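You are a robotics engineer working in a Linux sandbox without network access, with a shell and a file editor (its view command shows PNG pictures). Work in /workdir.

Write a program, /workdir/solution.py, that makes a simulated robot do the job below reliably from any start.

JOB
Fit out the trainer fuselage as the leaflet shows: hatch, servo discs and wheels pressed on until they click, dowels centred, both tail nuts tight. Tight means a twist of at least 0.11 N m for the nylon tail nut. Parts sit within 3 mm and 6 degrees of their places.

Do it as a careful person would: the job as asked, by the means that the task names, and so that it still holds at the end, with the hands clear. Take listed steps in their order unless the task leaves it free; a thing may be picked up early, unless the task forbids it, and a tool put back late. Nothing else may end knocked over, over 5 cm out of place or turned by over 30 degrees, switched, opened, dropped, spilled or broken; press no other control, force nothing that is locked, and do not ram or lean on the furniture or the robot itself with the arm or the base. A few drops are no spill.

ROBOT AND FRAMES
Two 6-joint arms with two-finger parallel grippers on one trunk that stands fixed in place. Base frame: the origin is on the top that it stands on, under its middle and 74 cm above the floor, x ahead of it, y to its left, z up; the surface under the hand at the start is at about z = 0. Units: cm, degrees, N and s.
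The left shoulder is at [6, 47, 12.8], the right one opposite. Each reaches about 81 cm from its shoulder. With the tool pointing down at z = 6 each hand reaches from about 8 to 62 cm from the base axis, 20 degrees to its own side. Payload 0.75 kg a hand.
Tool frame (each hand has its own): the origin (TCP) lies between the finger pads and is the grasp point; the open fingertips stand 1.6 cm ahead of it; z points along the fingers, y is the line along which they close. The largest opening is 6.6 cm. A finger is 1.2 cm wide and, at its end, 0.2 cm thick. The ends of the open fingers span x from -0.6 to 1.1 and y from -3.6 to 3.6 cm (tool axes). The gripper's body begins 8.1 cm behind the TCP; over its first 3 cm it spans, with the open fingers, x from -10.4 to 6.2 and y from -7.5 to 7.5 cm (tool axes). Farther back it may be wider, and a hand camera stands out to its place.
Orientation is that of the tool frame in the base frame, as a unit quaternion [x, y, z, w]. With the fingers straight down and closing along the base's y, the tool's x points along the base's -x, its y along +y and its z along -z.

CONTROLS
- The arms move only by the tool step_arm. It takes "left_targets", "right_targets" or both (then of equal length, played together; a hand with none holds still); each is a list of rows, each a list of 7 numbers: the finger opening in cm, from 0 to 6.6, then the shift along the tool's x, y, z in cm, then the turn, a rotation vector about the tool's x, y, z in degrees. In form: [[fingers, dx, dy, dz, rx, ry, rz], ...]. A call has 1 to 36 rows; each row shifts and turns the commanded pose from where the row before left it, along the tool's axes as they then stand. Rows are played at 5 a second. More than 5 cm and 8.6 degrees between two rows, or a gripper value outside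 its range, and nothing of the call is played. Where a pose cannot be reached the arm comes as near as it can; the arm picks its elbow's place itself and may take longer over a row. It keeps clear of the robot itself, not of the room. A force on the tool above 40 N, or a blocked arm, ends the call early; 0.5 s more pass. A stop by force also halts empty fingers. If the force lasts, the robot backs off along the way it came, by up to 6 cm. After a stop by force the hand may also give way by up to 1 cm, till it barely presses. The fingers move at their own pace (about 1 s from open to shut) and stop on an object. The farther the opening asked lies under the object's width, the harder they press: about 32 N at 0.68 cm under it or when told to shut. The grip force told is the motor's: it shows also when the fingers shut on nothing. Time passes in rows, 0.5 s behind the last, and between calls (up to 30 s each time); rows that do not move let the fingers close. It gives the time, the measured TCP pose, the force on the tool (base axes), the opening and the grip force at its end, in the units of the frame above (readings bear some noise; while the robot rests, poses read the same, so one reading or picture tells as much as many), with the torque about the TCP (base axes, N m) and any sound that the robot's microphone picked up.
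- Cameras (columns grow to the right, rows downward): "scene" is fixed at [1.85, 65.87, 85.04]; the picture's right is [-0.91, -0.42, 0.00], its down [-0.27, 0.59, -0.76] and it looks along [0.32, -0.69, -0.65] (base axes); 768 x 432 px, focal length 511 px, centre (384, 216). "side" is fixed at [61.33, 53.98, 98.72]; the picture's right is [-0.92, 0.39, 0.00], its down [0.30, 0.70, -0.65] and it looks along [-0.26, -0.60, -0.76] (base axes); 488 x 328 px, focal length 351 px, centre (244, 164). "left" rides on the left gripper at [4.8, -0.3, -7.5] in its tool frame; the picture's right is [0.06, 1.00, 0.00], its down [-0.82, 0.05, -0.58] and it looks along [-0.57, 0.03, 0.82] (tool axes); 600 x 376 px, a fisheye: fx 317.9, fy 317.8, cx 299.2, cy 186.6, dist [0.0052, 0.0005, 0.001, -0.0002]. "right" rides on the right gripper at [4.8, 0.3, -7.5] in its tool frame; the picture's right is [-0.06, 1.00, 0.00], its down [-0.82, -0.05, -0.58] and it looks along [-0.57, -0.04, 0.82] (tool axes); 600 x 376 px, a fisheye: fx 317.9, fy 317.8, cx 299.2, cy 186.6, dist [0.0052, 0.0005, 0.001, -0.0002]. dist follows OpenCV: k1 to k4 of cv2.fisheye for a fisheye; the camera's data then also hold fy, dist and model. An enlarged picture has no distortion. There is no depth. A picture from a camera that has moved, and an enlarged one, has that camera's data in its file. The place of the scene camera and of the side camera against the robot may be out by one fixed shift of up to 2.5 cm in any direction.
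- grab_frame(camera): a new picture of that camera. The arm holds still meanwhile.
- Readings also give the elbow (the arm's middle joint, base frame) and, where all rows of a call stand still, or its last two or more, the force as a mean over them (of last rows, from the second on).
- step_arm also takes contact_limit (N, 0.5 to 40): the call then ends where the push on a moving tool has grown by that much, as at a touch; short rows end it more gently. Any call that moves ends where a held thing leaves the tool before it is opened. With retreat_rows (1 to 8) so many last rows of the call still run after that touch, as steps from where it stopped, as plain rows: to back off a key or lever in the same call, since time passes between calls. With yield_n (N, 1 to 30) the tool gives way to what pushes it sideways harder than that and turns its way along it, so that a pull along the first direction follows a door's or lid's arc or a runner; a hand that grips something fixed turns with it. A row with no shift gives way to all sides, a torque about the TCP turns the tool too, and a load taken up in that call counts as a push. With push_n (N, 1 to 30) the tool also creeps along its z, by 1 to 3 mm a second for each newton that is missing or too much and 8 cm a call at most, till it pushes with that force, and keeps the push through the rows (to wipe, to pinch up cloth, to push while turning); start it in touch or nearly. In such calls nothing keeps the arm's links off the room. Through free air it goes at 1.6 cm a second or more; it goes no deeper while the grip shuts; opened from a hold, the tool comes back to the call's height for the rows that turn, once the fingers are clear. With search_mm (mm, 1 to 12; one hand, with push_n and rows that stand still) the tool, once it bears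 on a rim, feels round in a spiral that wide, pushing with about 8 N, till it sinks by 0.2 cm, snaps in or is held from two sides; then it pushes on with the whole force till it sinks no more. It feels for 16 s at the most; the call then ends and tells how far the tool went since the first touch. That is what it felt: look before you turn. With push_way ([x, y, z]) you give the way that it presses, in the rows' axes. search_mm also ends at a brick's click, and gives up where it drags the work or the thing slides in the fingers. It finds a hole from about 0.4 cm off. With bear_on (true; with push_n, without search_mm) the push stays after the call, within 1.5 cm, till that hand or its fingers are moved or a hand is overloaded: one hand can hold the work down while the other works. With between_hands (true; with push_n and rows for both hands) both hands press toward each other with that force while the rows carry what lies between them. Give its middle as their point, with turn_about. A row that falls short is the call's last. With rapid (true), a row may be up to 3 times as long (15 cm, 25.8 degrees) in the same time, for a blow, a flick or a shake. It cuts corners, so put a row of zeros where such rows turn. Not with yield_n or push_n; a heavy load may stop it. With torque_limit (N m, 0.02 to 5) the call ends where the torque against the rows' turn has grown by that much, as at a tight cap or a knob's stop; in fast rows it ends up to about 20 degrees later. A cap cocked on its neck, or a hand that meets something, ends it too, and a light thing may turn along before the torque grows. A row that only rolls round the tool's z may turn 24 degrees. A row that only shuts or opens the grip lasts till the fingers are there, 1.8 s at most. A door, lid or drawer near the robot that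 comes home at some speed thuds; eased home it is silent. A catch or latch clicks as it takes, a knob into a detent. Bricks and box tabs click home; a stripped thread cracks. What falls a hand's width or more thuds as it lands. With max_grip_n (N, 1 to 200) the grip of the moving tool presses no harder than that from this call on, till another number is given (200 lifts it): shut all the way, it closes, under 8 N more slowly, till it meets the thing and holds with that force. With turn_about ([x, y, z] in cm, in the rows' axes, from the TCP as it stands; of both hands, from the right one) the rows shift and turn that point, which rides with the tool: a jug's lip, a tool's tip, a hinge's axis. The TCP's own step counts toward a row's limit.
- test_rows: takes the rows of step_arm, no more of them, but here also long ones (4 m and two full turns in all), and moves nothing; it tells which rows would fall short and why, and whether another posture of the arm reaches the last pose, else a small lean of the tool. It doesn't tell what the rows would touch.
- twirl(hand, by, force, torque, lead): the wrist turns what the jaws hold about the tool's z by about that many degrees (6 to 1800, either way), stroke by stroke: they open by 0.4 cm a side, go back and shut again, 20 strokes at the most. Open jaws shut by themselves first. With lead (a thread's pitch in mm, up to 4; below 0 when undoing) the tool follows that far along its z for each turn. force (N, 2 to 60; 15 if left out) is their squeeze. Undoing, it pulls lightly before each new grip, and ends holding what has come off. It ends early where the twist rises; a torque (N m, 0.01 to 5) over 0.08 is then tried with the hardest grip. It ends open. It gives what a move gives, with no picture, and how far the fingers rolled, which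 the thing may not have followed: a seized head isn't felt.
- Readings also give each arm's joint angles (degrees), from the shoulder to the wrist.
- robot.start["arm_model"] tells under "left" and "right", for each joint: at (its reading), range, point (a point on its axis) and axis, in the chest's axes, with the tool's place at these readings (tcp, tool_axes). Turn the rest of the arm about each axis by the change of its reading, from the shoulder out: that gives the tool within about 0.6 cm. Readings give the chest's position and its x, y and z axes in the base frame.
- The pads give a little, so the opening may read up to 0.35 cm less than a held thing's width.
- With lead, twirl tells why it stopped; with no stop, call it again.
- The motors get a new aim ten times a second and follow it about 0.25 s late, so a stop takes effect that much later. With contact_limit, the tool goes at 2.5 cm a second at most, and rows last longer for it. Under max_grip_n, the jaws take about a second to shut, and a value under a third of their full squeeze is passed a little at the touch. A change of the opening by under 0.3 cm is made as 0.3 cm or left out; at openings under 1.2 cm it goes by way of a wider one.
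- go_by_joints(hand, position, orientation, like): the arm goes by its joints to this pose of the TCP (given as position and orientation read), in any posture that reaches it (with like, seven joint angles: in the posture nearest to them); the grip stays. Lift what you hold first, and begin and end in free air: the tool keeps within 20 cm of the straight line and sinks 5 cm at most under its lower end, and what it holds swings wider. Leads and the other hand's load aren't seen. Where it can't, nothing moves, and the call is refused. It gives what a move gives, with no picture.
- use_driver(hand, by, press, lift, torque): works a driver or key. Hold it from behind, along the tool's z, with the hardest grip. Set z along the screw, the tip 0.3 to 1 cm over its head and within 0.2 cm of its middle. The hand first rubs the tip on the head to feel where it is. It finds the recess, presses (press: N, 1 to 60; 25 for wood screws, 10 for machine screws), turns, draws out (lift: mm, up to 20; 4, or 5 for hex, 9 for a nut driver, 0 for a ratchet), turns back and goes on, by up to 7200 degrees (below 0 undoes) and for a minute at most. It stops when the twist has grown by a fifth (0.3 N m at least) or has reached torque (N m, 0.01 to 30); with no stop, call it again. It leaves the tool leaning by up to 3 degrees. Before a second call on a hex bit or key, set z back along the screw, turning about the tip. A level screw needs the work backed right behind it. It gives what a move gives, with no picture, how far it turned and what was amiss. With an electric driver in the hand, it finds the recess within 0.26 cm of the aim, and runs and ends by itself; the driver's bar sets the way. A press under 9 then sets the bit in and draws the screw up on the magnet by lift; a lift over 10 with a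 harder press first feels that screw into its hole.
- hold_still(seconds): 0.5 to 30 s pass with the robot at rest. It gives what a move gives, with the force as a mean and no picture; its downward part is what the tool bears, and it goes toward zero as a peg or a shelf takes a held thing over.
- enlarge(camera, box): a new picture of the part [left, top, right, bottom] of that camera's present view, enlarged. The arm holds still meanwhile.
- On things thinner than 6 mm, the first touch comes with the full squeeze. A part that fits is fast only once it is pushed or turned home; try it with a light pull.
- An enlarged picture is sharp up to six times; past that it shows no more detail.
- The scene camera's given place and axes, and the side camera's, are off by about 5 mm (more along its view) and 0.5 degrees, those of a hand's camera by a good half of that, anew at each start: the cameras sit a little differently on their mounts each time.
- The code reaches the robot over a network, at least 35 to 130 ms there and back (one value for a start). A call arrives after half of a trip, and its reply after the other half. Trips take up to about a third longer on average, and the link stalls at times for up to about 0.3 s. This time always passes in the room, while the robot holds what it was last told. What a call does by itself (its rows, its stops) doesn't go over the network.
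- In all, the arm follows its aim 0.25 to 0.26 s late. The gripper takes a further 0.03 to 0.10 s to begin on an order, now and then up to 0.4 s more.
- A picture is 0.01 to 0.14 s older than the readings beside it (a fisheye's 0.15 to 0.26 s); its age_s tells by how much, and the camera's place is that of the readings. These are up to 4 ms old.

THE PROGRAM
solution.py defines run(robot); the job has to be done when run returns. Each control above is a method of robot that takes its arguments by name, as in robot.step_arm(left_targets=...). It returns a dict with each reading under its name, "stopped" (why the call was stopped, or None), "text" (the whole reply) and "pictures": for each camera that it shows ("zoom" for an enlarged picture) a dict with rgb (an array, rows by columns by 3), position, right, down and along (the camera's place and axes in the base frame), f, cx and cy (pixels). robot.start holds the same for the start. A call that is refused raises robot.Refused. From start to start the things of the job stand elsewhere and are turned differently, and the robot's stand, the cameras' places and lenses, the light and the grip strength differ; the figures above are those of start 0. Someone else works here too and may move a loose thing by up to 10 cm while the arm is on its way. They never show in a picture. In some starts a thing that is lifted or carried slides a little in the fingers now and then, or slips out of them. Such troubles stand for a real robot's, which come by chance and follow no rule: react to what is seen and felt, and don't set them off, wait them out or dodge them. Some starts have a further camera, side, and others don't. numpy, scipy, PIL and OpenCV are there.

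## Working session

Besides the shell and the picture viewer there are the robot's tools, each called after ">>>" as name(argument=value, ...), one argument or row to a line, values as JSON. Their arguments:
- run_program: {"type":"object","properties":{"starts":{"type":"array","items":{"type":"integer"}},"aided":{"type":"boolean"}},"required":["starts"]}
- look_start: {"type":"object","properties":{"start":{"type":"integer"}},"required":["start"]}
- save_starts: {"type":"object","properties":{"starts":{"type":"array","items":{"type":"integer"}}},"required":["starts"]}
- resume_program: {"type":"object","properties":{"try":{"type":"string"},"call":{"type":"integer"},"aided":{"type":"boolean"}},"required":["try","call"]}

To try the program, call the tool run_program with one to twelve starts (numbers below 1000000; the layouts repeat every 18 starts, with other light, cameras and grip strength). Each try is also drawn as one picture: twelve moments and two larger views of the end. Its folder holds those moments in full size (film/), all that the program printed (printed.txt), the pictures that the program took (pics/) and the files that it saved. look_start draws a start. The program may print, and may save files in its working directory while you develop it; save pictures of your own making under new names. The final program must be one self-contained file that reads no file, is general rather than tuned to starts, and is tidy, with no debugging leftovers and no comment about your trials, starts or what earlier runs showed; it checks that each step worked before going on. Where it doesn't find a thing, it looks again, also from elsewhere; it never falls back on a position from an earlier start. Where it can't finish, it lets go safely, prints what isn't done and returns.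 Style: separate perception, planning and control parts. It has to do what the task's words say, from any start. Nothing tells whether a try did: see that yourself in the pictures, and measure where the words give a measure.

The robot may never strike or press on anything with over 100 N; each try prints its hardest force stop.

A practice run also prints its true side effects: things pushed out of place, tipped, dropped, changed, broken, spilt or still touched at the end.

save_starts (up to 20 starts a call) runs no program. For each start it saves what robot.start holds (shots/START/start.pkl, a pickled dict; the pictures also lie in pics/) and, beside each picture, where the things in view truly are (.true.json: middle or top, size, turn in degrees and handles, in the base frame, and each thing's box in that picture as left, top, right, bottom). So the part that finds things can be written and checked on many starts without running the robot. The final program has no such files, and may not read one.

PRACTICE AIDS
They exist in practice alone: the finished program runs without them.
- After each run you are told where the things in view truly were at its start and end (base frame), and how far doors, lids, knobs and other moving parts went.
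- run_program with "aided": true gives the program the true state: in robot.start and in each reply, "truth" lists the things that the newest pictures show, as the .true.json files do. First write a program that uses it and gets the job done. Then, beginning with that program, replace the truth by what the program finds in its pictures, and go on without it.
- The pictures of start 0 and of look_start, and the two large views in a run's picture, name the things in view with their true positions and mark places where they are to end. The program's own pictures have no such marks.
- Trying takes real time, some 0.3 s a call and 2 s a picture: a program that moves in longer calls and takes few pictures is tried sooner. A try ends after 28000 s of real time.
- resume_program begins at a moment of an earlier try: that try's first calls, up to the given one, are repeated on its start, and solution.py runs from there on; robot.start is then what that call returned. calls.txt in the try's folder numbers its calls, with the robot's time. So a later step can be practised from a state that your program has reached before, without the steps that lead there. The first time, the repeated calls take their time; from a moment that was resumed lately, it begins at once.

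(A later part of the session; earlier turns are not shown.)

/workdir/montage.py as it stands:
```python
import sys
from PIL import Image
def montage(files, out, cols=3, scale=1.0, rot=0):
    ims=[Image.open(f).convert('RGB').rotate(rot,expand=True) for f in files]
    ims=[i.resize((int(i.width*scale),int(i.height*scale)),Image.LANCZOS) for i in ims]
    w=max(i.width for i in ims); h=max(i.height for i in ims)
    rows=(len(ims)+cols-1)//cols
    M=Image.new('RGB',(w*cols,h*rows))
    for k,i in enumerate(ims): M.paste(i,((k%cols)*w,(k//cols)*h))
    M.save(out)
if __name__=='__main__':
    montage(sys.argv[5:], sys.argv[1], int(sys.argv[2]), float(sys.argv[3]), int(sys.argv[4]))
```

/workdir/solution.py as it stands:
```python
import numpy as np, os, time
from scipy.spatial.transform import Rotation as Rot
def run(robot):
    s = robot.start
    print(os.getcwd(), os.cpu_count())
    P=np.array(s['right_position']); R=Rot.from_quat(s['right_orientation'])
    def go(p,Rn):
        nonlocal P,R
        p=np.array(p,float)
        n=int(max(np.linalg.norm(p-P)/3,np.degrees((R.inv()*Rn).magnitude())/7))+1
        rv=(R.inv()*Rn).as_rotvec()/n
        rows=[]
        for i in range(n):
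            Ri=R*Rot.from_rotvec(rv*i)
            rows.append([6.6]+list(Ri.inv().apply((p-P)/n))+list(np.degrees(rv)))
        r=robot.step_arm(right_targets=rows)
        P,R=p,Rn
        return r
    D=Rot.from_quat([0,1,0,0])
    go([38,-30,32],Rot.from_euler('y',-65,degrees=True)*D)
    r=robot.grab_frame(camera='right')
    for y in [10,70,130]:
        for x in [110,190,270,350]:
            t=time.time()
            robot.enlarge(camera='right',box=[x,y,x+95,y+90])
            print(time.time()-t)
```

View /workdir/v/a.png

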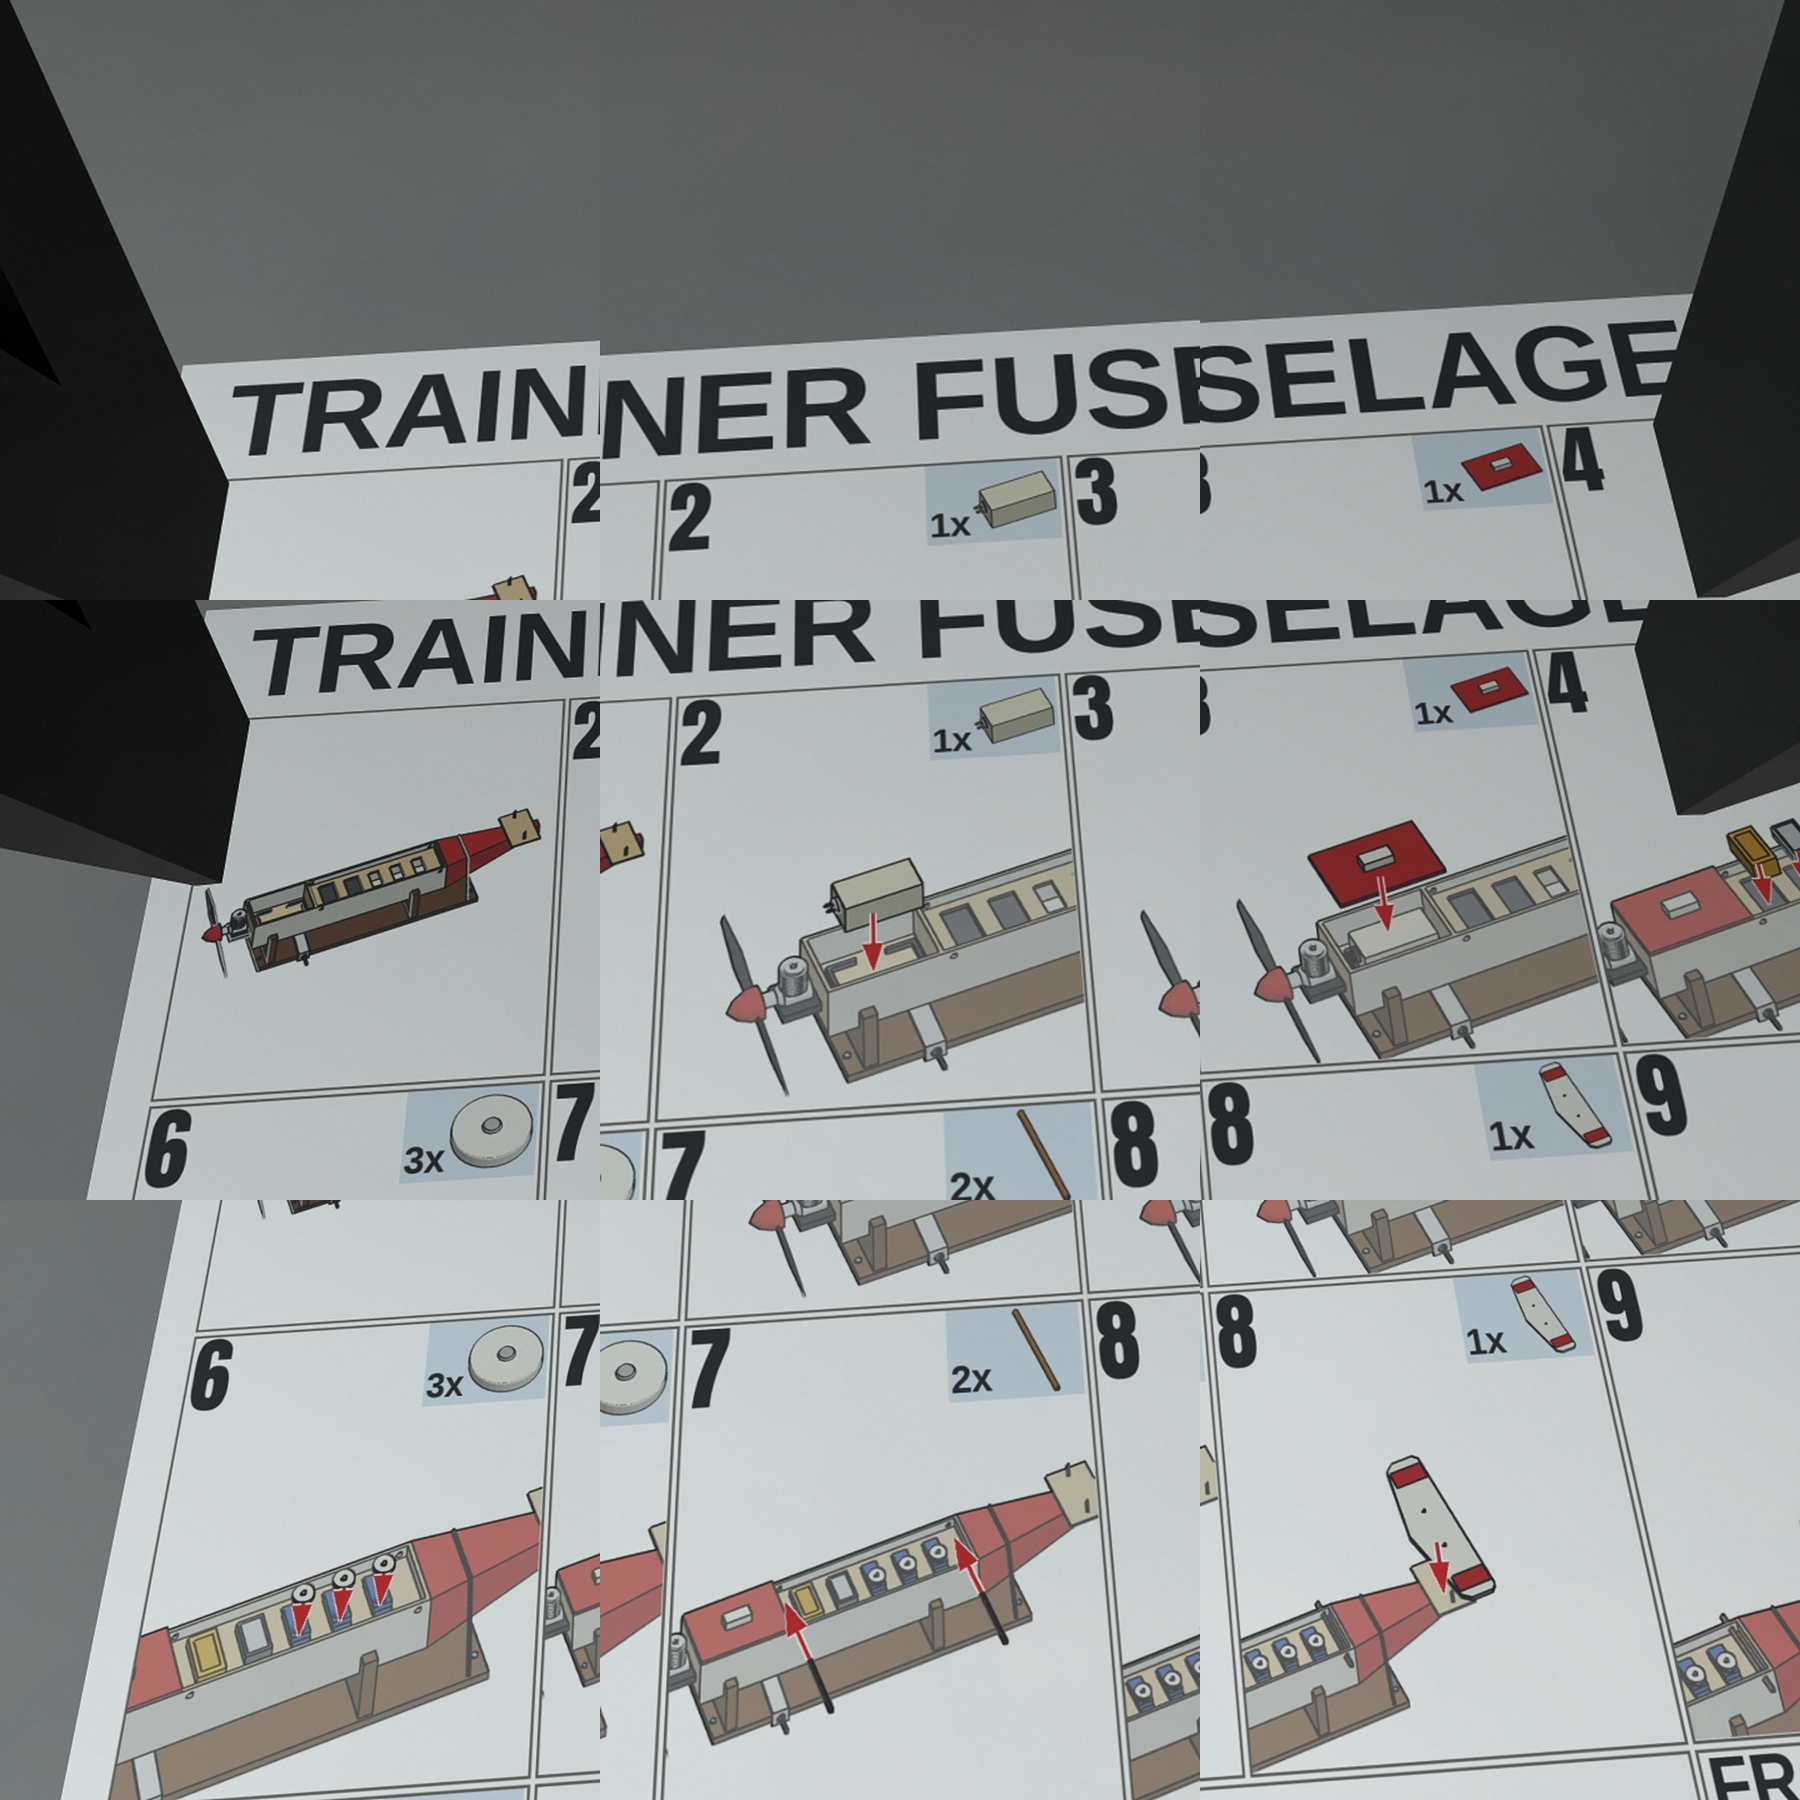

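View /workdir/v/b.png

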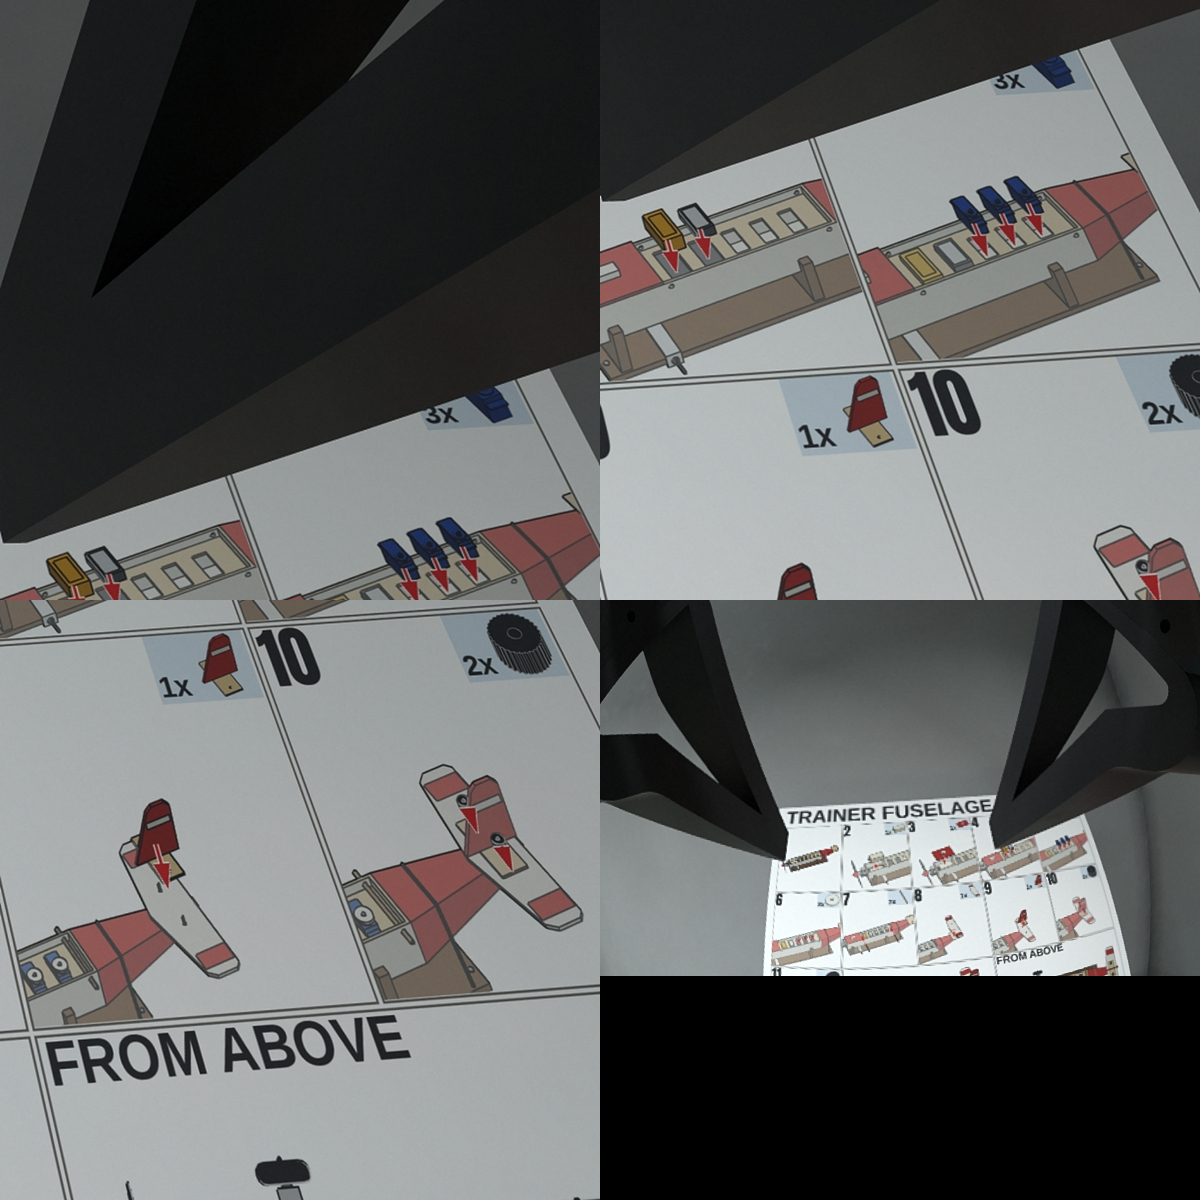

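```bash
cd /workdir; cat > devlib.py <<'E'
import numpy as np, pickle, time
from scipy.spatial.transform import Rotation as Rot
np.set_printoptions(precision=2,suppress=True,linewidth=200)
DOWN=Rot.from_quat([0,1,0,0])
def ori(yaw=0,pitch=0,roll=0,spin=0):
    "yaw about Z, pitch outward (fingers toward heading), roll sideways, spin about tool z"
    return Rot.from_euler('z',yaw,degrees=True)*Rot.from_euler('y',-pitch,degrees=True)*Rot.from_euler('x',roll,degrees=True)*DOWN*Rot.from_euler('z',spin,degrees=True)
class Dev:
    def __init__(s,robot,hand,log):
        s.r=robot; s.h=hand; st=robot.start; s.log=log
        s.P=np.array(st[hand+'_position']); s.R=Rot.from_quat(st[hand+'_orientation']); s.g=st[hand+'_gripper_width']; s.last=st
    def rows(s,p,Rn,step=3,astep=7,g=None):
        p=np.array(p,float)
        n=int(max(np.linalg.norm(p-s.P)/step,np.degrees((s.R.inv()*Rn).magnitude())/astep))+1
        rv=(s.R.inv()*Rn).as_rotvec()/n
        rows=[]
        for i in range(n):
            Ri=s.R*Rot.from_rotvec(rv*i)
            rows.append([s.g if g is None else g]+list(Ri.inv().apply((p-s.P)/n))+list(np.degrees(rv)))
        return rows
    def go(s,p,Rn=None,step=3,astep=7,g=None,still=1,**kw):
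        Rn=s.R if Rn is None else Rn
        if g is not None: s.g=g
        rows=s.rows(p,Rn,step,astep)+[[s.g,0,0,0,0,0,0]]*still
        while rows:
            r=s.r.step_arm(**{s.h+'_targets':rows[:36]},**kw); rows=rows[36:]
            if r['stopped']: print('STOP',r['stopped']); break
        s.P,s.R=np.array(p,float),Rn
        s.last=r
        e=np.array(r[s.h+'_position'])-s.P; a=np.degrees((Rot.from_quat(r[s.h+'_orientation'])*Rn.inv()).as_rotvec())
        print(s.h,'t',r['t'],'cmd',s.P,'err',e,'aerr',a,'F',r[s.h+'_force'],'q',r[s.h+'_joint angles'],'w',r[s.h+'_gripper_width'])
        s.log.append(dict(kind='go',hand=s.h,P=s.P,R=s.R.as_matrix(),r={k:v for k,v in r.items() if k!='pictures'}))
        return r
    def sync(s):
        s.P=np.array(s.last[s.h+'_position']); s.R=Rot.from_quat(s.last[s.h+'_orientation'])
    def snap(s,box=None,tag=''):
        if box is None: r=s.r.grab_frame(camera=s.h); p=r['pictures'][s.h]
        else: r=s.r.enlarge(camera=s.h,box=[int(b) for b in box]); p=r['pictures']['zoom']
        s.log.append(dict(kind='pic',hand=s.h,box=box,tag=tag,pic=p,r={k:v for k,v in s.last.items() if k!='pictures'},r2={k:v for k,v in r.items() if k!='pictures'}))
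        return p
    def aim(s,target,R,dist,px=(300,110)):
        "tool position that puts target at that pixel and distance"
        sg=1 if s.h=='left' else -1
        cam=np.array([4.8,-0.3*sg,-7.5]); right=np.array([0.06*sg,1,0]); down=np.array([-0.82,0.05*sg,-0.58]); along=np.array([-0.57,0.035*sg,0.82])
        u=(np.array(px)-[299.2,186.6])/317.9; th=np.linalg.norm(u)+1e-9
        d=np.sin(th)*(u[0]*right+u[1]*down)/th+np.cos(th)*along
        return np.array(target)-R.apply(cam+dist*d/np.linalg.norm(d))
def save(log,name='log.pkl'):
    pickle.dump(log,open(name,'wb'))
E
python3 - <<'E'
import json,numpy as np
def ray(js,uv):
    c=json.load(open(js)); d=np.array(c['along'])+np.array(c['right'])*(uv[0]-c['cx'])/c['f']+np.array(c['down'])*(uv[1]-c['cy'])/c['f']
    return np.array(c['position']),d/np.linalg.norm(d)
def tri(rs):
    A=sum(np.eye(3)-np.outer(d,d) for o,d in rs); b=sum((np.eye(3)-np.outer(d,d))@o for o,d in rs); return np.linalg.solve(A,b)
s='start0/pics/000_scene.json'; d='start0/pics/000_side.json'
print(tri([ray(s,(307,270)),ray(d,(240,241))]))
print(tri([ray(s,(421,112)),ray(d,(177,98))]))
E
```

```text
[44.00851738 10.67811713 12.11988341]
[ 43.86030629 -49.09818802  16.46242716]
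```

```bash
cd /workdir; cat > body.py <<'E'
def run(robot):
    log=[]
    a=Dev(robot,'right',log); b=Dev(robot,'left',log)
    def shoot(h,target,R,dist,zoom=True):
        p=h.aim(target,R,dist,(300,120))
        h.go(p,R)
        h.snap()
        if zoom: h.snap([190,10,410,230])
    for y in [-48,-38,-28,-18,-8]:
        shoot(a,[44,y,15],ori(yaw=0,pitch=-22),24)
    for y in [-8,-20,-32,-46]:
        shoot(a,[44,y,13],ori(yaw=0,pitch=30),25)
    shoot(a,[44,-48,15],ori(yaw=45,pitch=20),22)
    shoot(a,[44,-30,15],ori(yaw=60,pitch=15),24)
    shoot(a,[44,-15,15],ori(yaw=70,pitch=15),24)
    shoot(a,[44,-2,12],ori(yaw=60,pitch=15),26)
    a.go([30,-40,30],ori())
    shoot(b,[44,20,15],ori(yaw=-30,pitch=0),26)
    shoot(b,[44,2,13],ori(yaw=0,pitch=-22),24)
    shoot(b,[44,-4,13],ori(yaw=-60,pitch=-10),24)
    shoot(b,[44,-4,13],ori(yaw=-80,pitch=20),25)
    shoot(b,[44,-4,10],ori(yaw=-30,pitch=30),28)
    shoot(b,[44,-4,8],ori(yaw=0,pitch=40),30)
    save(log)
E
cat devlib.py body.py > solution.py
```

```text
(no output)
```

>>> run_program(
  starts=[0],
  aided=true,
)

```text
start 0: the program ran to its end; ended at 38 s after 58 calls; force stops 1, the hardest at 44 N; side effects: none; picture: runs/005_start0/film.png
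truly, at the start (base frame, cm): fuel tank middle [38.7, 19.0, 1.9], turned -83.0 degrees; receiver pack middle [27.3, -24.6, 1.4], turned -107.0 degrees; radio receiver middle [31.6, -19.0, 0.9], turned -101.0 degrees; tray servo middle [21.3, -30.7, 2.1], turned -113.0 degrees; tray servo middle [24.6, -38.7, 2.1], turned -91.0 degrees; tray servo middle [32.5, -47.5, 2.1], turned -87.0 degrees; wing dowel middle [29.9, -6.2, 1.9], turned -95.0 degrees; wing dowel middle [29.6, -9.4, 1.9], turned -95.0 degrees; tailplane middle [25.3, -65.3, 2.1], turned -100.0 degrees; tail fin middle [61.1, 17.4, 5.6], turned -122.0 degrees; tank hatch middle [30.8, 5.4, 1.1], turned -84.0 degrees; servo disc middle [29.3, -33.5, 0.5], turned -83.0 degrees; servo disc middle [34.6, -33.6, 0.5], turned -89.0 degrees; servo disc middle [30.9, -39.3, 0.5], turned -101.0 degrees; nylon tail nut middle [33.5, -54.9, 0.6], turned -64.0 degrees; nylon tail nut middle [19.2, -47.1, 0.6], turned -58.0 degrees
truly, at the end (base frame, cm): fuel tank middle [38.7, 19.0, 1.9], turned -83.0 degrees; receiver pack middle [27.3, -24.6, 1.4], turned -107.0 degrees; radio receiver middle [31.6, -19.0, 0.9], turned -101.0 degrees; tray servo middle [21.3, -30.7, 2.1], turned -113.0 degrees; tray servo middle [24.6, -38.7, 2.1], turned -91.0 degrees; tray servo middle [32.5, -47.5, 2.1], turned -87.0 degrees; wing dowel middle [29.9, -6.2, 1.9], turned -95.0 degrees; wing dowel middle [29.6, -9.4, 1.9], turned -95.0 degrees; tailplane middle [25.3, -65.3, 2.1], turned -100.0 degrees; tail fin middle [61.1, 17.4, 5.6], turned -122.0 degrees; tank hatch middle [30.8, 5.4, 1.1], turned -84.0 degrees; servo disc middle [29.3, -33.5, 0.5], turned -83.0 degrees; servo disc middle [34.6, -33.6, 0.5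], turned -89.0 degrees; servo disc middle [30.9, -39.3, 0.5], turned -101.0 degrees; nylon tail nut middle [33.5, -54.9, 0.6], turned -64.0 degrees; nylon tail nut middle [19.2, -47.1, 0.6], turned -58.0 degrees
, 1.8, 2.7] q [57.5, -25.3, 0.0, 124.0, -32.8, 64.6, 67.6] w 6.6
right t 10.6 cmd [ 32.01 -19.77  24.03] err [ -2.57 -20.4   -2.31] aerr [ 0.53 -5.53 -0.21] F [1.8, 3.4, 2.4] q [29.4, -43.6, 0.0, 134.8, -19.1, 58.4, 35.4] w 6.6
right t 12.5 cmd [ 32.01 -31.77  24.03] err [ -2.92 -20.3   -2.8 ] aerr [ 1.2  -5.02 -0.04] F [-0.8, 2.0, -2.6] q [-24.8, -45.4, 0.0, 136.4, 17.5, 58.1, -29.6] w 6.6
right t 14.3 cmd [ 32.01 -45.77  24.03] err [ -2.71 -20.09  -3.18] aerr [ 1.56 -5.28 -0.06] F [-0.2, 3.1, -3.1] q [-58.6, -24.2, 0.0, 124.7, 33.9, 64.8, -68.9] w 6.6
STOP stopped in row 4 (right hand): the force on the tool passed its limit at 44 N (the readings are from after the stop); the commanded pose is now the measured one
right t 15.6 cmd [ 38.32 -53.44  25.74] err [ -8.14 -13.2   -4.28] aerr [  8.03 -11.17 -36.54] F [0.0, 0.8, 1.7] q [-58.5, -18.5, 0.0, 118.1, 33.2, 71.3, -74.8] w 6.6
right t 17.7 cmd [ 39.76 -36.92  27.97] err [  0.33 -18.03  -1.49] aerr [  7.22 -10.91 -37.38] F [-3.8, 0.8, -3.0] q [-23.4, -15.8, 0.0, 104.2, 19.3, 71.4, -49.1] w 6.6
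right t 19.5 cmd [ 41.03 -22.55  27.97] err [  8.58 -21.91   1.2 ] aerr [  6.9  -10.79 -37.14] F [-5.5, -0.4, -4.0] q [-2.0, -0.7, 0.0, 82.9, 12.2, 73.5, -36.3] w 6.6
right t 21.4 cmd [39.11 -9.96 26.55] err [ 16.92 -23.26   3.19] aerr [  6.34 -10.88 -37.14] F [-7.5, -1.8, -5.4] q [14.8, 15.3, 0.0, 60.5, 1.5, 77.0, -8.1] w 6.6
right t 24.5 cmd [ 30. -40.  30.] err [  0.73 -11.43  -3.08] aerr [  7.01 -11.34 -36.71] F [3.8, -0.2, 2.8] q [-15.0, -27.7, 0.0, 109.6, 6.2, 86.6, 22.0] w 6.6
left t 27.1 cmd [39.26 22.29 31.47] err [-0.02  0.2   0.04] aerr [ 0.63 -0.29  0.09] F [-5.5, 4.5, -5.5] q [36.7, 15.1, 0.0, 52.8, -0.7, 112.3, 6.6] w 6.6
left t 28.3 cmd [45.33  1.67 28.24] err [-4.7  16.34  2.65] aerr [ -4.08 -17.41 -23.41] F [0.2, -0.2, 2.7] q [39.2, 32.1, 0.0, 26.2, 1.9, 125.6, 16.6] w 6.6
left t 31.0 cmd [42.78 -2.55 28.18] err [-5.88 17.27  1.  ] aerr [ -3.22 -16.48 -22.69] F [5.9, -7.3, 3.2] q [52.2, 15.2, 0.0, 58.7, -13.6, 99.9, -32.6] w 6.6
left t 33.1 cmd [41.93  5.67 25.95] err [-2.15 16.53  0.99] aerr [ -3.62 -16.52 -23.15] F [5.6, -4.3, 2.2] q [27.7, -2.9, 0.0, 90.1, 19.3, 72.0, -81.1] w 6.6
left t 35.5 cmd [31.33  2.81 22.85] err [-1.03 20.72 -1.63] aerr [ -3.41 -17.07 -23.44] F [4.4, -1.7, 1.3] q [44.1, -29.9, 0.0, 132.6, -0.3, 31.6, -11.8] w 6.6
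left t 37.4 cmd [25.84 -4.49 19.07] err [-2.17 23.37 -3.05] aerr [ -3.33 -17.39 -23.04] F [0.7, 3.6, 0.4] q [84.3, -17.7, 0.0, 141.0, -73.0, 50.7, 108.3] w 6.6
```

```bash
cd /workdir; head -8 runs/005_start0/printed.txt; python3 - <<'E'
import pickle
L=pickle.load(open('runs/005_start0/log.pkl','rb'))
for l in L:
    if l['kind']=='go':
        t=l['r']['text'].split('\n')
        print([x for x in t if not x.startswith(('left_','right_','chest'))])
print(L[1]['r2'].keys())
E
python3 montage.py v/a.png 4 0.75 180 runs/005_start0/pics/0*_right.png runs/005_start0/pics/0*_left.png
```

```text
right t 1.8 cmd [ 45.32 -47.79  30.24] err [-2.78  3.03 -0.33] aerr [ 0.25 -4.17  0.07] F [-7.2, -0.1, -4.7] q [2.9, 16.2, 0.0, 56.4, 1.2, 125.3, 3.3] w 6.6
right t 3.2 cmd [ 45.32 -37.79  30.24] err [-2.8   0.95 -0.54] aerr [-0.04 -3.94 -0.22] F [-8.7, -2.2, -5.1] q [13.3, 19.1, 0.0, 52.4, 5.2, 126.0, 15.9] w 6.6
right t 4.3 cmd [ 45.32 -27.79  30.24] err [-2.83 -5.69 -0.79] aerr [-0.16 -4.39 -0.2 ] F [-4.8, -1.5, -3.8] q [17.7, 21.0, 0.0, 50.0, 6.4, 125.9, 20.7] w 6.6
right t 5.4 cmd [ 45.32 -17.79  30.24] err [ -2.94 -12.41  -1.02] aerr [ 0.09 -4.86 -0.13] F [-8.4, -3.8, -5.7] q [21.6, 23.2, 0.0, 46.8, 7.9, 125.8, 25.4] w 6.6
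right t 6.2 cmd [45.32 -7.79 30.24] err [ -3.14 -20.9   -1.19] aerr [ 0.09 -4.98 -0.13] F [-8.4, -3.7, -5.1] q [23.5, 24.1, 0.0, 45.6, 8.4, 125.6, 27.5] w 6.6
right t 8.7 cmd [32.01 -7.77 24.03] err [ -2.48 -20.56  -2.39] aerr [-0.05 -5.38 -0.25] F [2.9, 1.8, 2.7] q [57.5, -25.3, 0.0, 124.0, -32.8, 64.6, 67.6] w 6.6
right t 10.6 cmd [ 32.01 -19.77  24.03] err [ -2.57 -20.4   -2.31] aerr [ 0.53 -5.53 -0.21] F [1.8, 3.4, 2.4] q [29.4, -43.6, 0.0, 134.8, -19.1, 58.4, 35.4] w 6.6
right t 12.5 cmd [ 32.01 -31.77  24.03] err [ -2.92 -20.3   -2.8 ] aerr [ 1.2  -5.02 -0.04] F [-0.8, 2.0, -2.6] q [-24.8, -45.4, 0.0, 136.4, 17.5, 58.1, -29.6] w 6.6
['t: 1.8', 'right hand out of reach, approached as far as the arm can: row 6 (row 6: joint 5 at its end (1 is at the shoulder); short by 1.0 cm and 1.0 degrees)', "right joints allow a turn about the tool's z of: [170.0, -170.0]"]
['t: 3.2', 'right hand out of reach, approached as far as the arm can: row 4 (row 4: joint 5 at its end (1 is at the shoulder); short by 1.7 cm and 0.0 degrees)', "right joints allow a turn about the tool's z of: [150.0, -190.0]"]
['t: 4.3', 'right hand out of reach, approached as far as the arm can: row 2 (row 2: joint 5 at its end (1 is at the shoulder); short by 1.7 cm and 0.0 degrees)', "right joints allow a turn about the tool's z of: [150.0, -190.0]"]
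['t: 5.4', 'right hand out of reach, approached as far as the arm can: row 2 (row 2: joint 5 at its end (1 is at the shoulder); short by 1.7 cm and 0.0 degrees)', "right joints allow a turn about the tool's z of: [150.0, -200.0]"]
['t: 6.2', 'right hand out of reach, approached as far as the arm can: row 1 (row 1: joint 5 at its end (1 is at the shoulder); short by 0.9 cm and 0.0 degrees)', "right joints allow a turn about the tool's z of: [140.0, -200.0]"]
['t: 8.7', "right joints allow a turn about the tool's z of: [100.0, -240.0]"]
['t: 10.6', "right joints allow a turn about the tool's z of: [140.0, -210.0]"]
['t: 12.5', "right joints allow a turn about the tool's z of: [200.0, -140.0]"]
['t: 14.3', "right joints allow a turn about the tool's z of: [240.0, -100.0]"]
['t: 15.6', "right joints allow a turn about the tool's z of: [250.0, -100.0]", 'stops so far: 1, the hardest at 44 N', 'stopped in row 4 (right hand): the force on the tool passed its limit at 44 N (the readings are from after the stop); the commanded pose is now the measured one']
['t: 17.7', "right joints allow a turn about the tool's z of: [220.0, -120.0]", 'stops so far: 1, the hardest at 44 N']
['t: 19.5', "right joints allow a turn about the tool's z of: [210.0, -140.0]", 'stops so far: 1, the hardest at 44 N']
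['t: 21.4', "right joints allow a turn about the tool's z of: [180.0, -160.0]", 'stops so far: 1, the hardest at 44 N']
['t: 24.5', "right joints allow a turn about the tool's z of: [150.0, -190.0]", 'stops so far: 1, the hardest at 44 N']
['t: 27.1', "left joints allow a turn about the tool's z of: [180.0, -160.0]", 'stops so far: 1, the hardest at 44 N']
['t: 28.3', 'left hand out of reach, approached as far as the arm can: row 2 (row 2: joint 5 at its end (1 is at the shoulder); short by 0.7 cm and 1.0 degrees)', "left joints allow a turn about the tool's z of: [190.0, -150.0]", 'stops so far: 1, the hardest at 44 N']
['t: 31.0', "left joints allow a turn about the tool's z of: [140.0, -200.0]", 'stops so far: 1, the hardest at 44 N']
['t: 33.1', "left joints allow a turn about the tool's z of: [90.0, -250.0]", 'stops so far: 1, the hardest at 44 N']
['t: 35.5', "left joints allow a turn about the tool's z of: [160.0, -180.0]", 'stops so far: 1, the hardest at 44 N']
['t: 37.4', "left joints allow a turn about the tool's z of: [280.0, -60.0]", 'stops so far: 1, the hardest at 44 N']
dict_keys(['stopped', 'text', 'taken', 'truth'])
```

View /workdir/v/a.png

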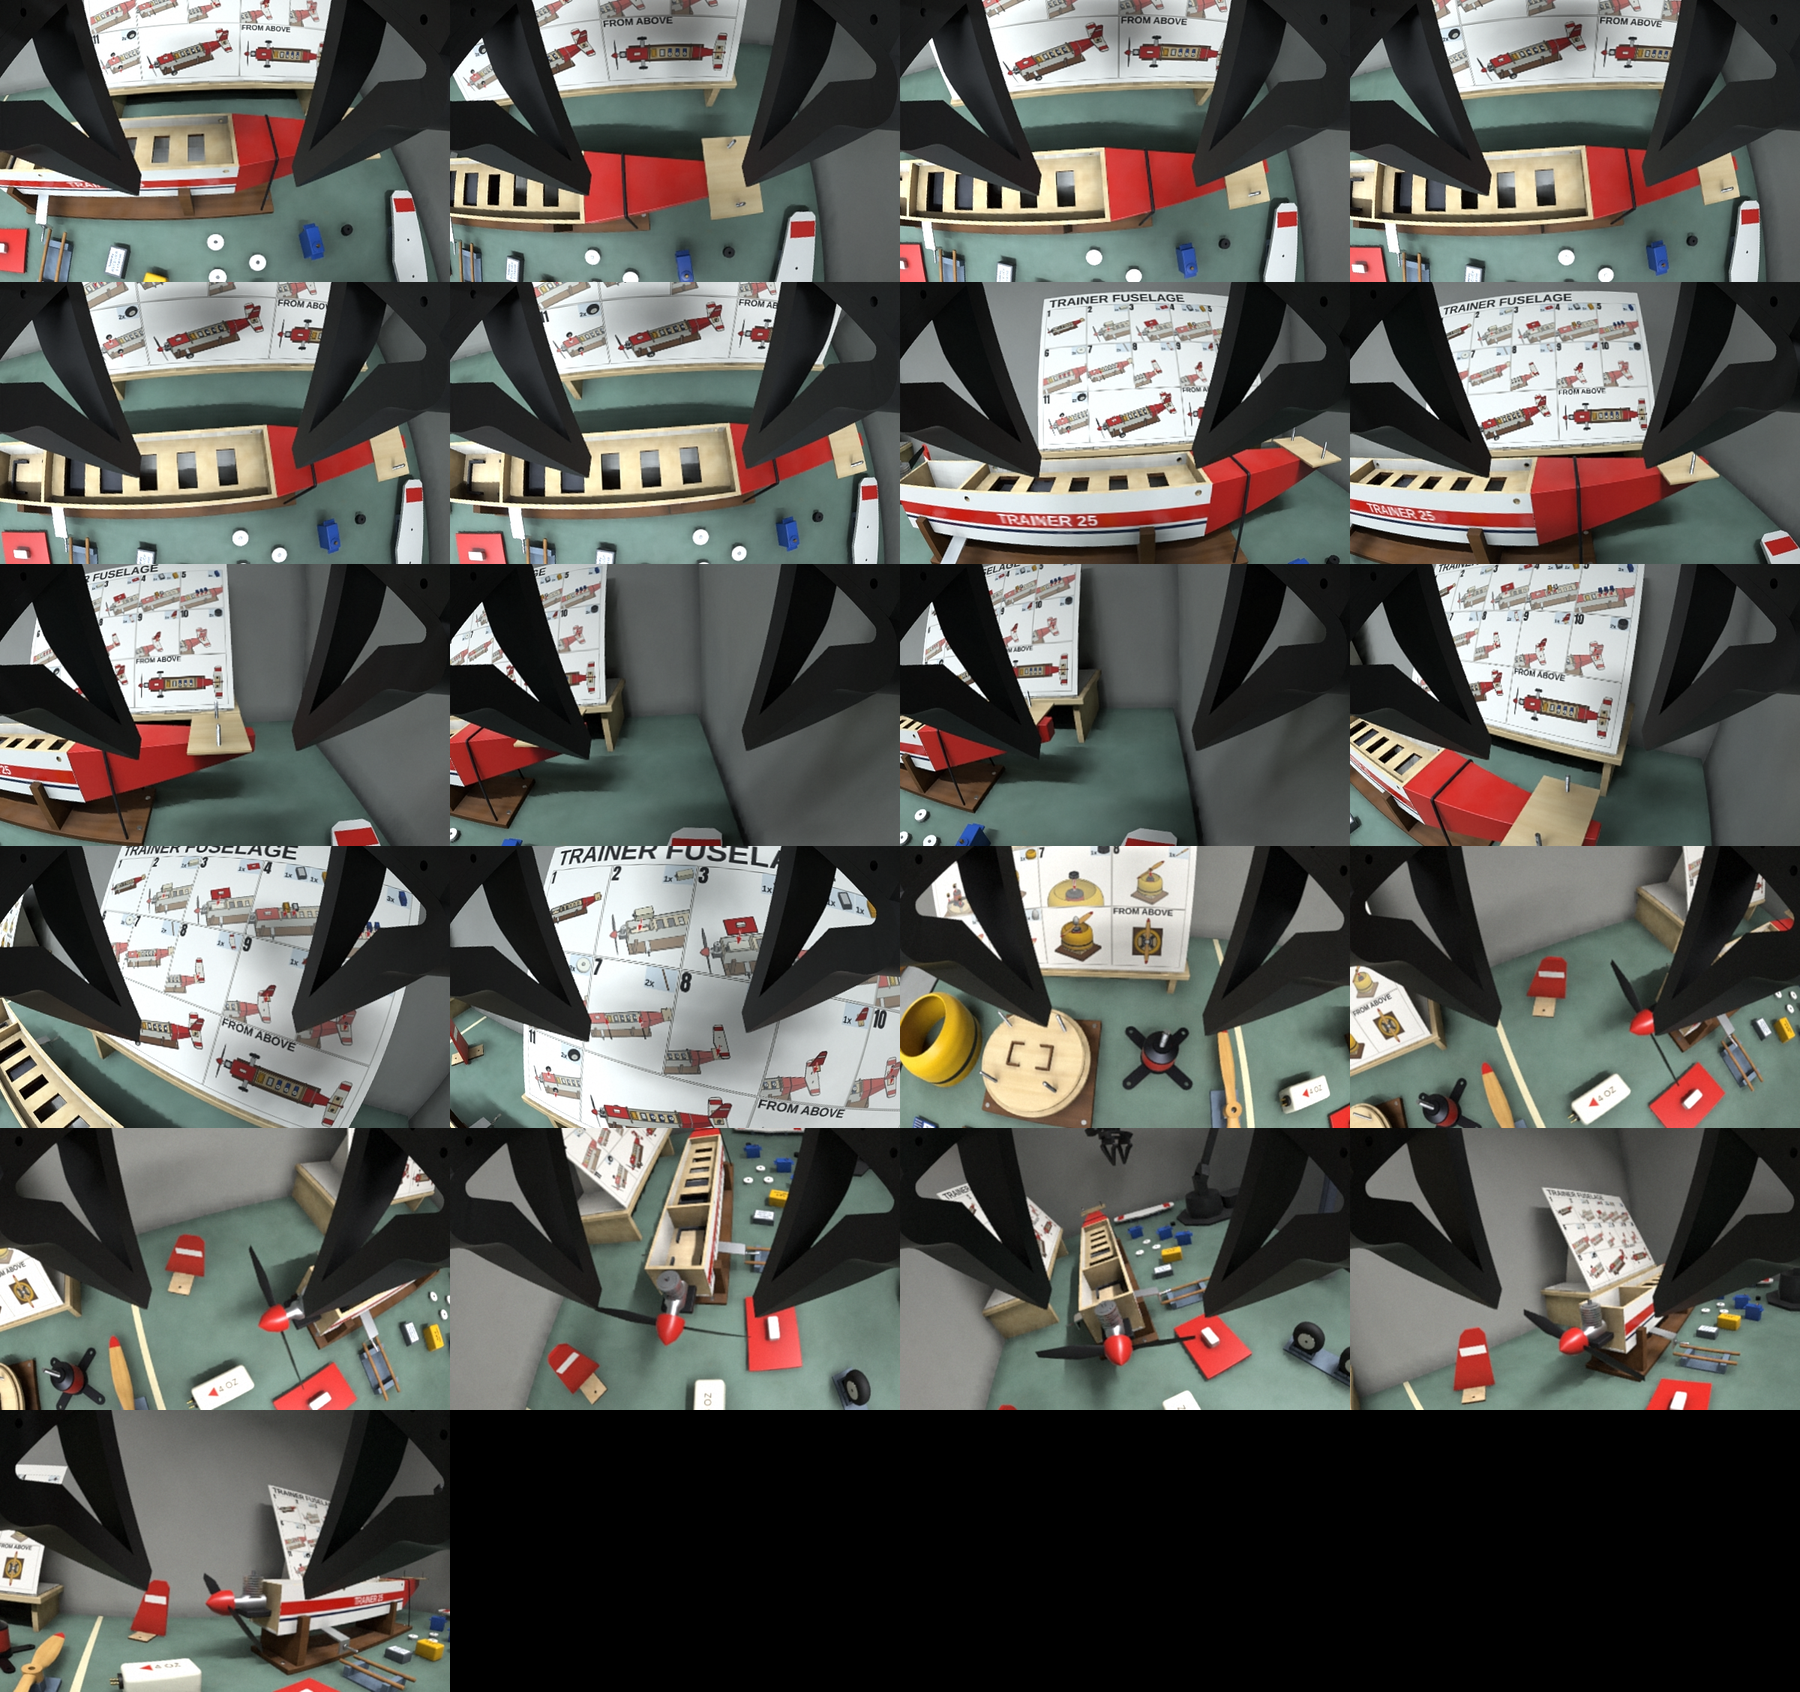

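```bash
cd /workdir; cat >> devlib.py <<'E'
def skew(a): return np.array([[0,-a[2],a[1]],[a[2],0,-a[0]],[-a[1],a[0],0]])
def rodr(a,t):
    K=skew(a); return np.eye(3)+np.sin(t)*K+(1-np.cos(t))*K@K
IDX=[0,1,3,4,5,6]
class Kin:
    def __init__(s,start,hand):
        m=start['arm_model'][hand]; c=np.array(start['chest position']); c=np.array([0,0,12.8])
        s.at=np.array(m['at'])[IDX]; s.pt=np.array(m['point'])[IDX]+c; s.ax=np.array(m['axis'])[IDX]; s.ax/=np.linalg.norm(s.ax,axis=1)[:,None]
        s.tcp=np.array(m['tcp'])+c; s.R0=Rot.from_matrix(np.array(m['tool_axes']).T).as_matrix(); s.rng=np.array(m['range'])[IDX]
    def fk(s,q):
        R=np.eye(3); t=np.zeros(3); A=[];O=[]
        for i in range(6):
            A.append(R@s.ax[i]); O.append(R@s.pt[i]+t)
            Ri=rodr(s.ax[i],np.radians(q[i]-s.at[i]))
            t=t+R@(s.pt[i]-Ri@s.pt[i]); R=R@Ri
        p=R@s.tcp+t; A=np.array(A); O=np.array(O)
        return p,R@s.R0,np.vstack([np.cross(A,p-O).T,A.T]),O
    def ik(s,p,R,q):
        q=np.array(q,float)
        for it in range(60):
            p0,R0,J,_=s.fk(q); e=np.r_[p-p0,20*Rot.from_matrix(R@R0.T).as_rotvec()]; J=J*np.array([1,1,1,20,20,20])[:,None]
            if np.linalg.norm(e)<1e-3: break
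            d=np.degrees(np.linalg.solve(J.T@J+0.5*np.eye(6),J.T@e)); q+=d*min(1,20/np.abs(d).max())
        return q,np.linalg.norm(e)
    def ok(s,p,R,q):
        q,e=s.ik(np.array(p,float),R,q); return e<0.01 and (q>s.rng[:,0]+2).all() and (q<s.rng[:,1]-2).all(), q
E
python3 - <<'E'
exec(open('devlib.py').read())
s=pickle.load(open('shots/0/start.pkl','rb'))
L=pickle.load(open('runs/005_start0/log.pkl','rb'))
K={h:Kin(s,h) for h in ['left','right']}
for l in L:
    if l['kind']=='go':
        h=l['hand']; r=l['r']; p,R,J,O=K[h].fk(np.array(r[h+'_joint angles'])[IDX])
        print(h,p-r[h+'_position'],np.degrees((Rot.from_matrix(R)*Rot.from_quat(r[h+'_orientation']).inv()).as_rotvec()))
print(K['right'].fk(np.zeros(6))); print(K['left'].fk(np.zeros(6)))
# reach with tool down
for z in [1,8,15,20,25,30,35]:
  for pitch in [-20,0,20]:
    rs=[r for r in range(10,80) if K['right'].ok([6+r,-47,z],ori(0,pitch).as_matrix(),[0,0,90,0,90,0])[0]]
    print(z,pitch,rs[:1],rs[-1:])
E
```

```text
right [-0.01 -0.05  0.  ] [-0.13  0.05  0.  ]
right [ 0.01 -0.02  0.03] [ 0.07 -0.01 -0.01]
right [-0.03  0.01 -0.03] [-0.03  0.16  0.18]
right [-0.   -0.01 -0.01] [0.01 0.07 0.01]
right [0.02 0.01 0.01] [ 0.03 -0.08  0.05]
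right [-0.03  0.02  0.01] [ 0.02 -0.02  0.07]
right [-0.02 -0.03 -0.  ] [ 0.05  0.14 -0.03]
right [0.02 0.02 0.  ] [-0.03 -0.05 -0.07]
right [ 0.04 -0.01 -0.  ] [ 0.02 -0.05 -0.02]
right [0.02 0.   0.01] [0.13 0.01 0.03]
right [-0.    0.03 -0.03] [-0.05  0.    0.03]
right [-0.01 -0.    0.01] [-0.06  0.01  0.05]
right [ 0.   -0.03  0.03] [ 0.15  0.   -0.13]
right [-0.02  0.04 -0.02] [-0.01  0.02  0.08]
left [0.01 0.   0.02] [-0.02  0.02  0.11]
left [0.03 0.02 0.  ] [-0.05 -0.09  0.07]
left [-0.   -0.01  0.  ] [-0.03 -0.09 -0.11]
left [-0.01 -0.03 -0.01] [-0.06  0.11  0.09]
left [-0.01  0.    0.02] [-0.07 -0.05  0.03]
left [-0.01  0.01 -0.02] [ 0.04 -0.01  0.01]
(array([ 11.94, -47.  ,  92.78]), array([[ 1., -0., -0.],
       [ 0.,  1.,  0.],
       [ 0., -0.,  1.]]), array([[-0.  , 79.98, 49.97,  0.  , 19.97,  0.01],
       [ 5.94, -0.  , -0.  , -0.01,  0.  , -0.01],
       [ 0.  , -5.94,  0.01, -0.  ,  0.01,  0.  ],
       [ 0.  ,  0.  ,  0.  , -0.  , -0.  ,  0.  ],
       [ 0.  ,  1.  ,  1.  , -0.  ,  1.  ,  0.  ],
       [ 1.  ,  0.  , -0.  ,  1.  , -0.  ,  1.  ]]), array([[  6.  , -47.  ,   8.  ],
       [  6.  , -47.  ,  12.8 ],
       [ 11.95, -47.  ,  42.81],
       [ 11.96, -47.  ,  62.81],
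       [ 11.96, -47.  ,  72.81],
       [ 11.96, -46.99,  83.28]]))
(array([11.95, 47.  , 92.78]), array([[ 1.,  0., -0.],
       [-0.,  1.,  0.],
       [ 0., -0.,  1.]]), array([[ 0.  , 79.98, 49.97, -0.  , 19.97, -0.  ],
       [-5.95, -0.  , -0.  ,  0.02, -0.  ,  0.01],
       [ 0.  , -5.95,  0.01, -0.  ,  0.02, -0.  ],
       [ 0.  ,  0.  ,  0.  , -0.  ,  0.  , -0.  ],
       [ 0.  ,  1.  ,  1.  , -0.  ,  1.  , -0.  ],
       [-1.  ,  0.  ,  0.  , -1.  , -0.  , -1.  ]]), array([[ 6.  , 47.  ,  8.  ],
       [ 6.  , 47.  , 12.8 ],
       [11.95, 47.  , 42.81],
       [11.96, 47.  , 62.81],
       [11.96, 47.  , 72.81],
       [11.95, 47.  , 83.28]]))
1 -20 [10] [53]
1 0 [10] [59]
1 20 [11] [66]
8 -20 [10] [52]
8 0 [10] [58]
8 20 [10] [65]
15 -20 [10] [49]
15 0 [10] [56]
15 20 [10] [63]
20 -20 [10] [46]
20 0 [10] [54]
20 20 [10] [61]
25 -20 [10] [41]
25 0 [10] [51]
25 20 [10] [58]
30 -20 [12] [32]
30 0 [10] [47]
30 20 [10] [55]
35 -20 [] []
35 0 [10] [41]
35 20 [10] [51]
```

```bash
cd /workdir; python3 - <<'E'
s=open('devlib.py').read()
s=s.replace("s.last=st\n","s.last=st; s.K=Kin(st,hand)\n")
s=s.replace("""        if g is not None: s.g=g
""","""        if g is not None: s.g=g
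        q=np.array(s.last[s.h+'_joint angles'])[IDX]; rv=(s.R.inv()*Rn).as_rotvec()
        for f in np.linspace(0,1,12)[1:]:
            ok,q=s.K.ok(s.P+f*(np.array(p)-s.P),(s.R*Rot.from_rotvec(rv*f)).as_matrix(),q)
            if not ok: print('UNREACHABLE',np.array(p),f,q); return None
""")
s=s.replace("""        s.log.append(dict(kind='go'""","""        if r['stopped'] or 'out of reach' in r['text']: s.sync(); print([x for x in r['text'].split('\\n') if not x.startswith(('left_','right_','chest'))])
        s.log.append(dict(kind='go'""")
open('devlib.py','w').write(s)
E
cat > body.py <<'E'
def run(robot):
    log=[]
    a=Dev(robot,'right',log); b=Dev(robot,'left',log)
    t0=time.time()
    def shoot(h,target,R,dist,zoom=110):
        p=h.aim(target,R,dist,(300,115))
        if h.go(p,R) is None: return
        h.snap()
        if zoom: h.snap([300-zoom,115-zoom,300+zoom,115+zoom])
    shoot(a,[44,-48,15],ori(yaw=0,pitch=-8),22)
    shoot(a,[44,-36,15],ori(yaw=10,pitch=-8),22)
    shoot(a,[44,-26,15],ori(yaw=25,pitch=-5),22)
    shoot(a,[44,-16,15],ori(yaw=40,pitch=0),22)
    shoot(a,[44,-6,14],ori(yaw=50,pitch=8),23)
    shoot(a,[44,-4,12],ori(yaw=75,pitch=15),24)
    shoot(a,[44,-20,15],ori(yaw=85,pitch=10),23)
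    shoot(a,[44,-34,15],ori(yaw=85,pitch=10),22)
    shoot(a,[44,-48,16],ori(yaw=60,pitch=0),20)
    shoot(a,[44,-48,16],ori(yaw=-60,pitch=0),20)
    shoot(a,[44,-30,15],ori(yaw=-70,pitch=0),22)
    shoot(a,[44,-46,15],ori(yaw=0,pitch=35),22)
    shoot(a,[42,-33,13],ori(yaw=0,pitch=35),23)
    shoot(a,[42,-20,13],ori(yaw=15,pitch=35),23)
    shoot(a,[42,-8,11],ori(yaw=25,pitch=35),24)
    shoot(a,[36,-5,5],ori(yaw=30,pitch=20),20)
    shoot(a,[36,-5,5],ori(yaw=80,pitch=30),20)
    a.go([25,-20,25],ori(40,20)); a.go([30,-40,30],ori())
    shoot(b,[44,0,13],ori(yaw=-55,pitch=12),25)
    shoot(b,[44,-4,13],ori(yaw=-85,pitch=25),26)
    shoot(b,[44,0,10],ori(yaw=-40,pitch=35),28)
    print(time.time()-t0)
    save(log)
E
cat devlib.py body.py > solution.py
```

```text
(no output)
```

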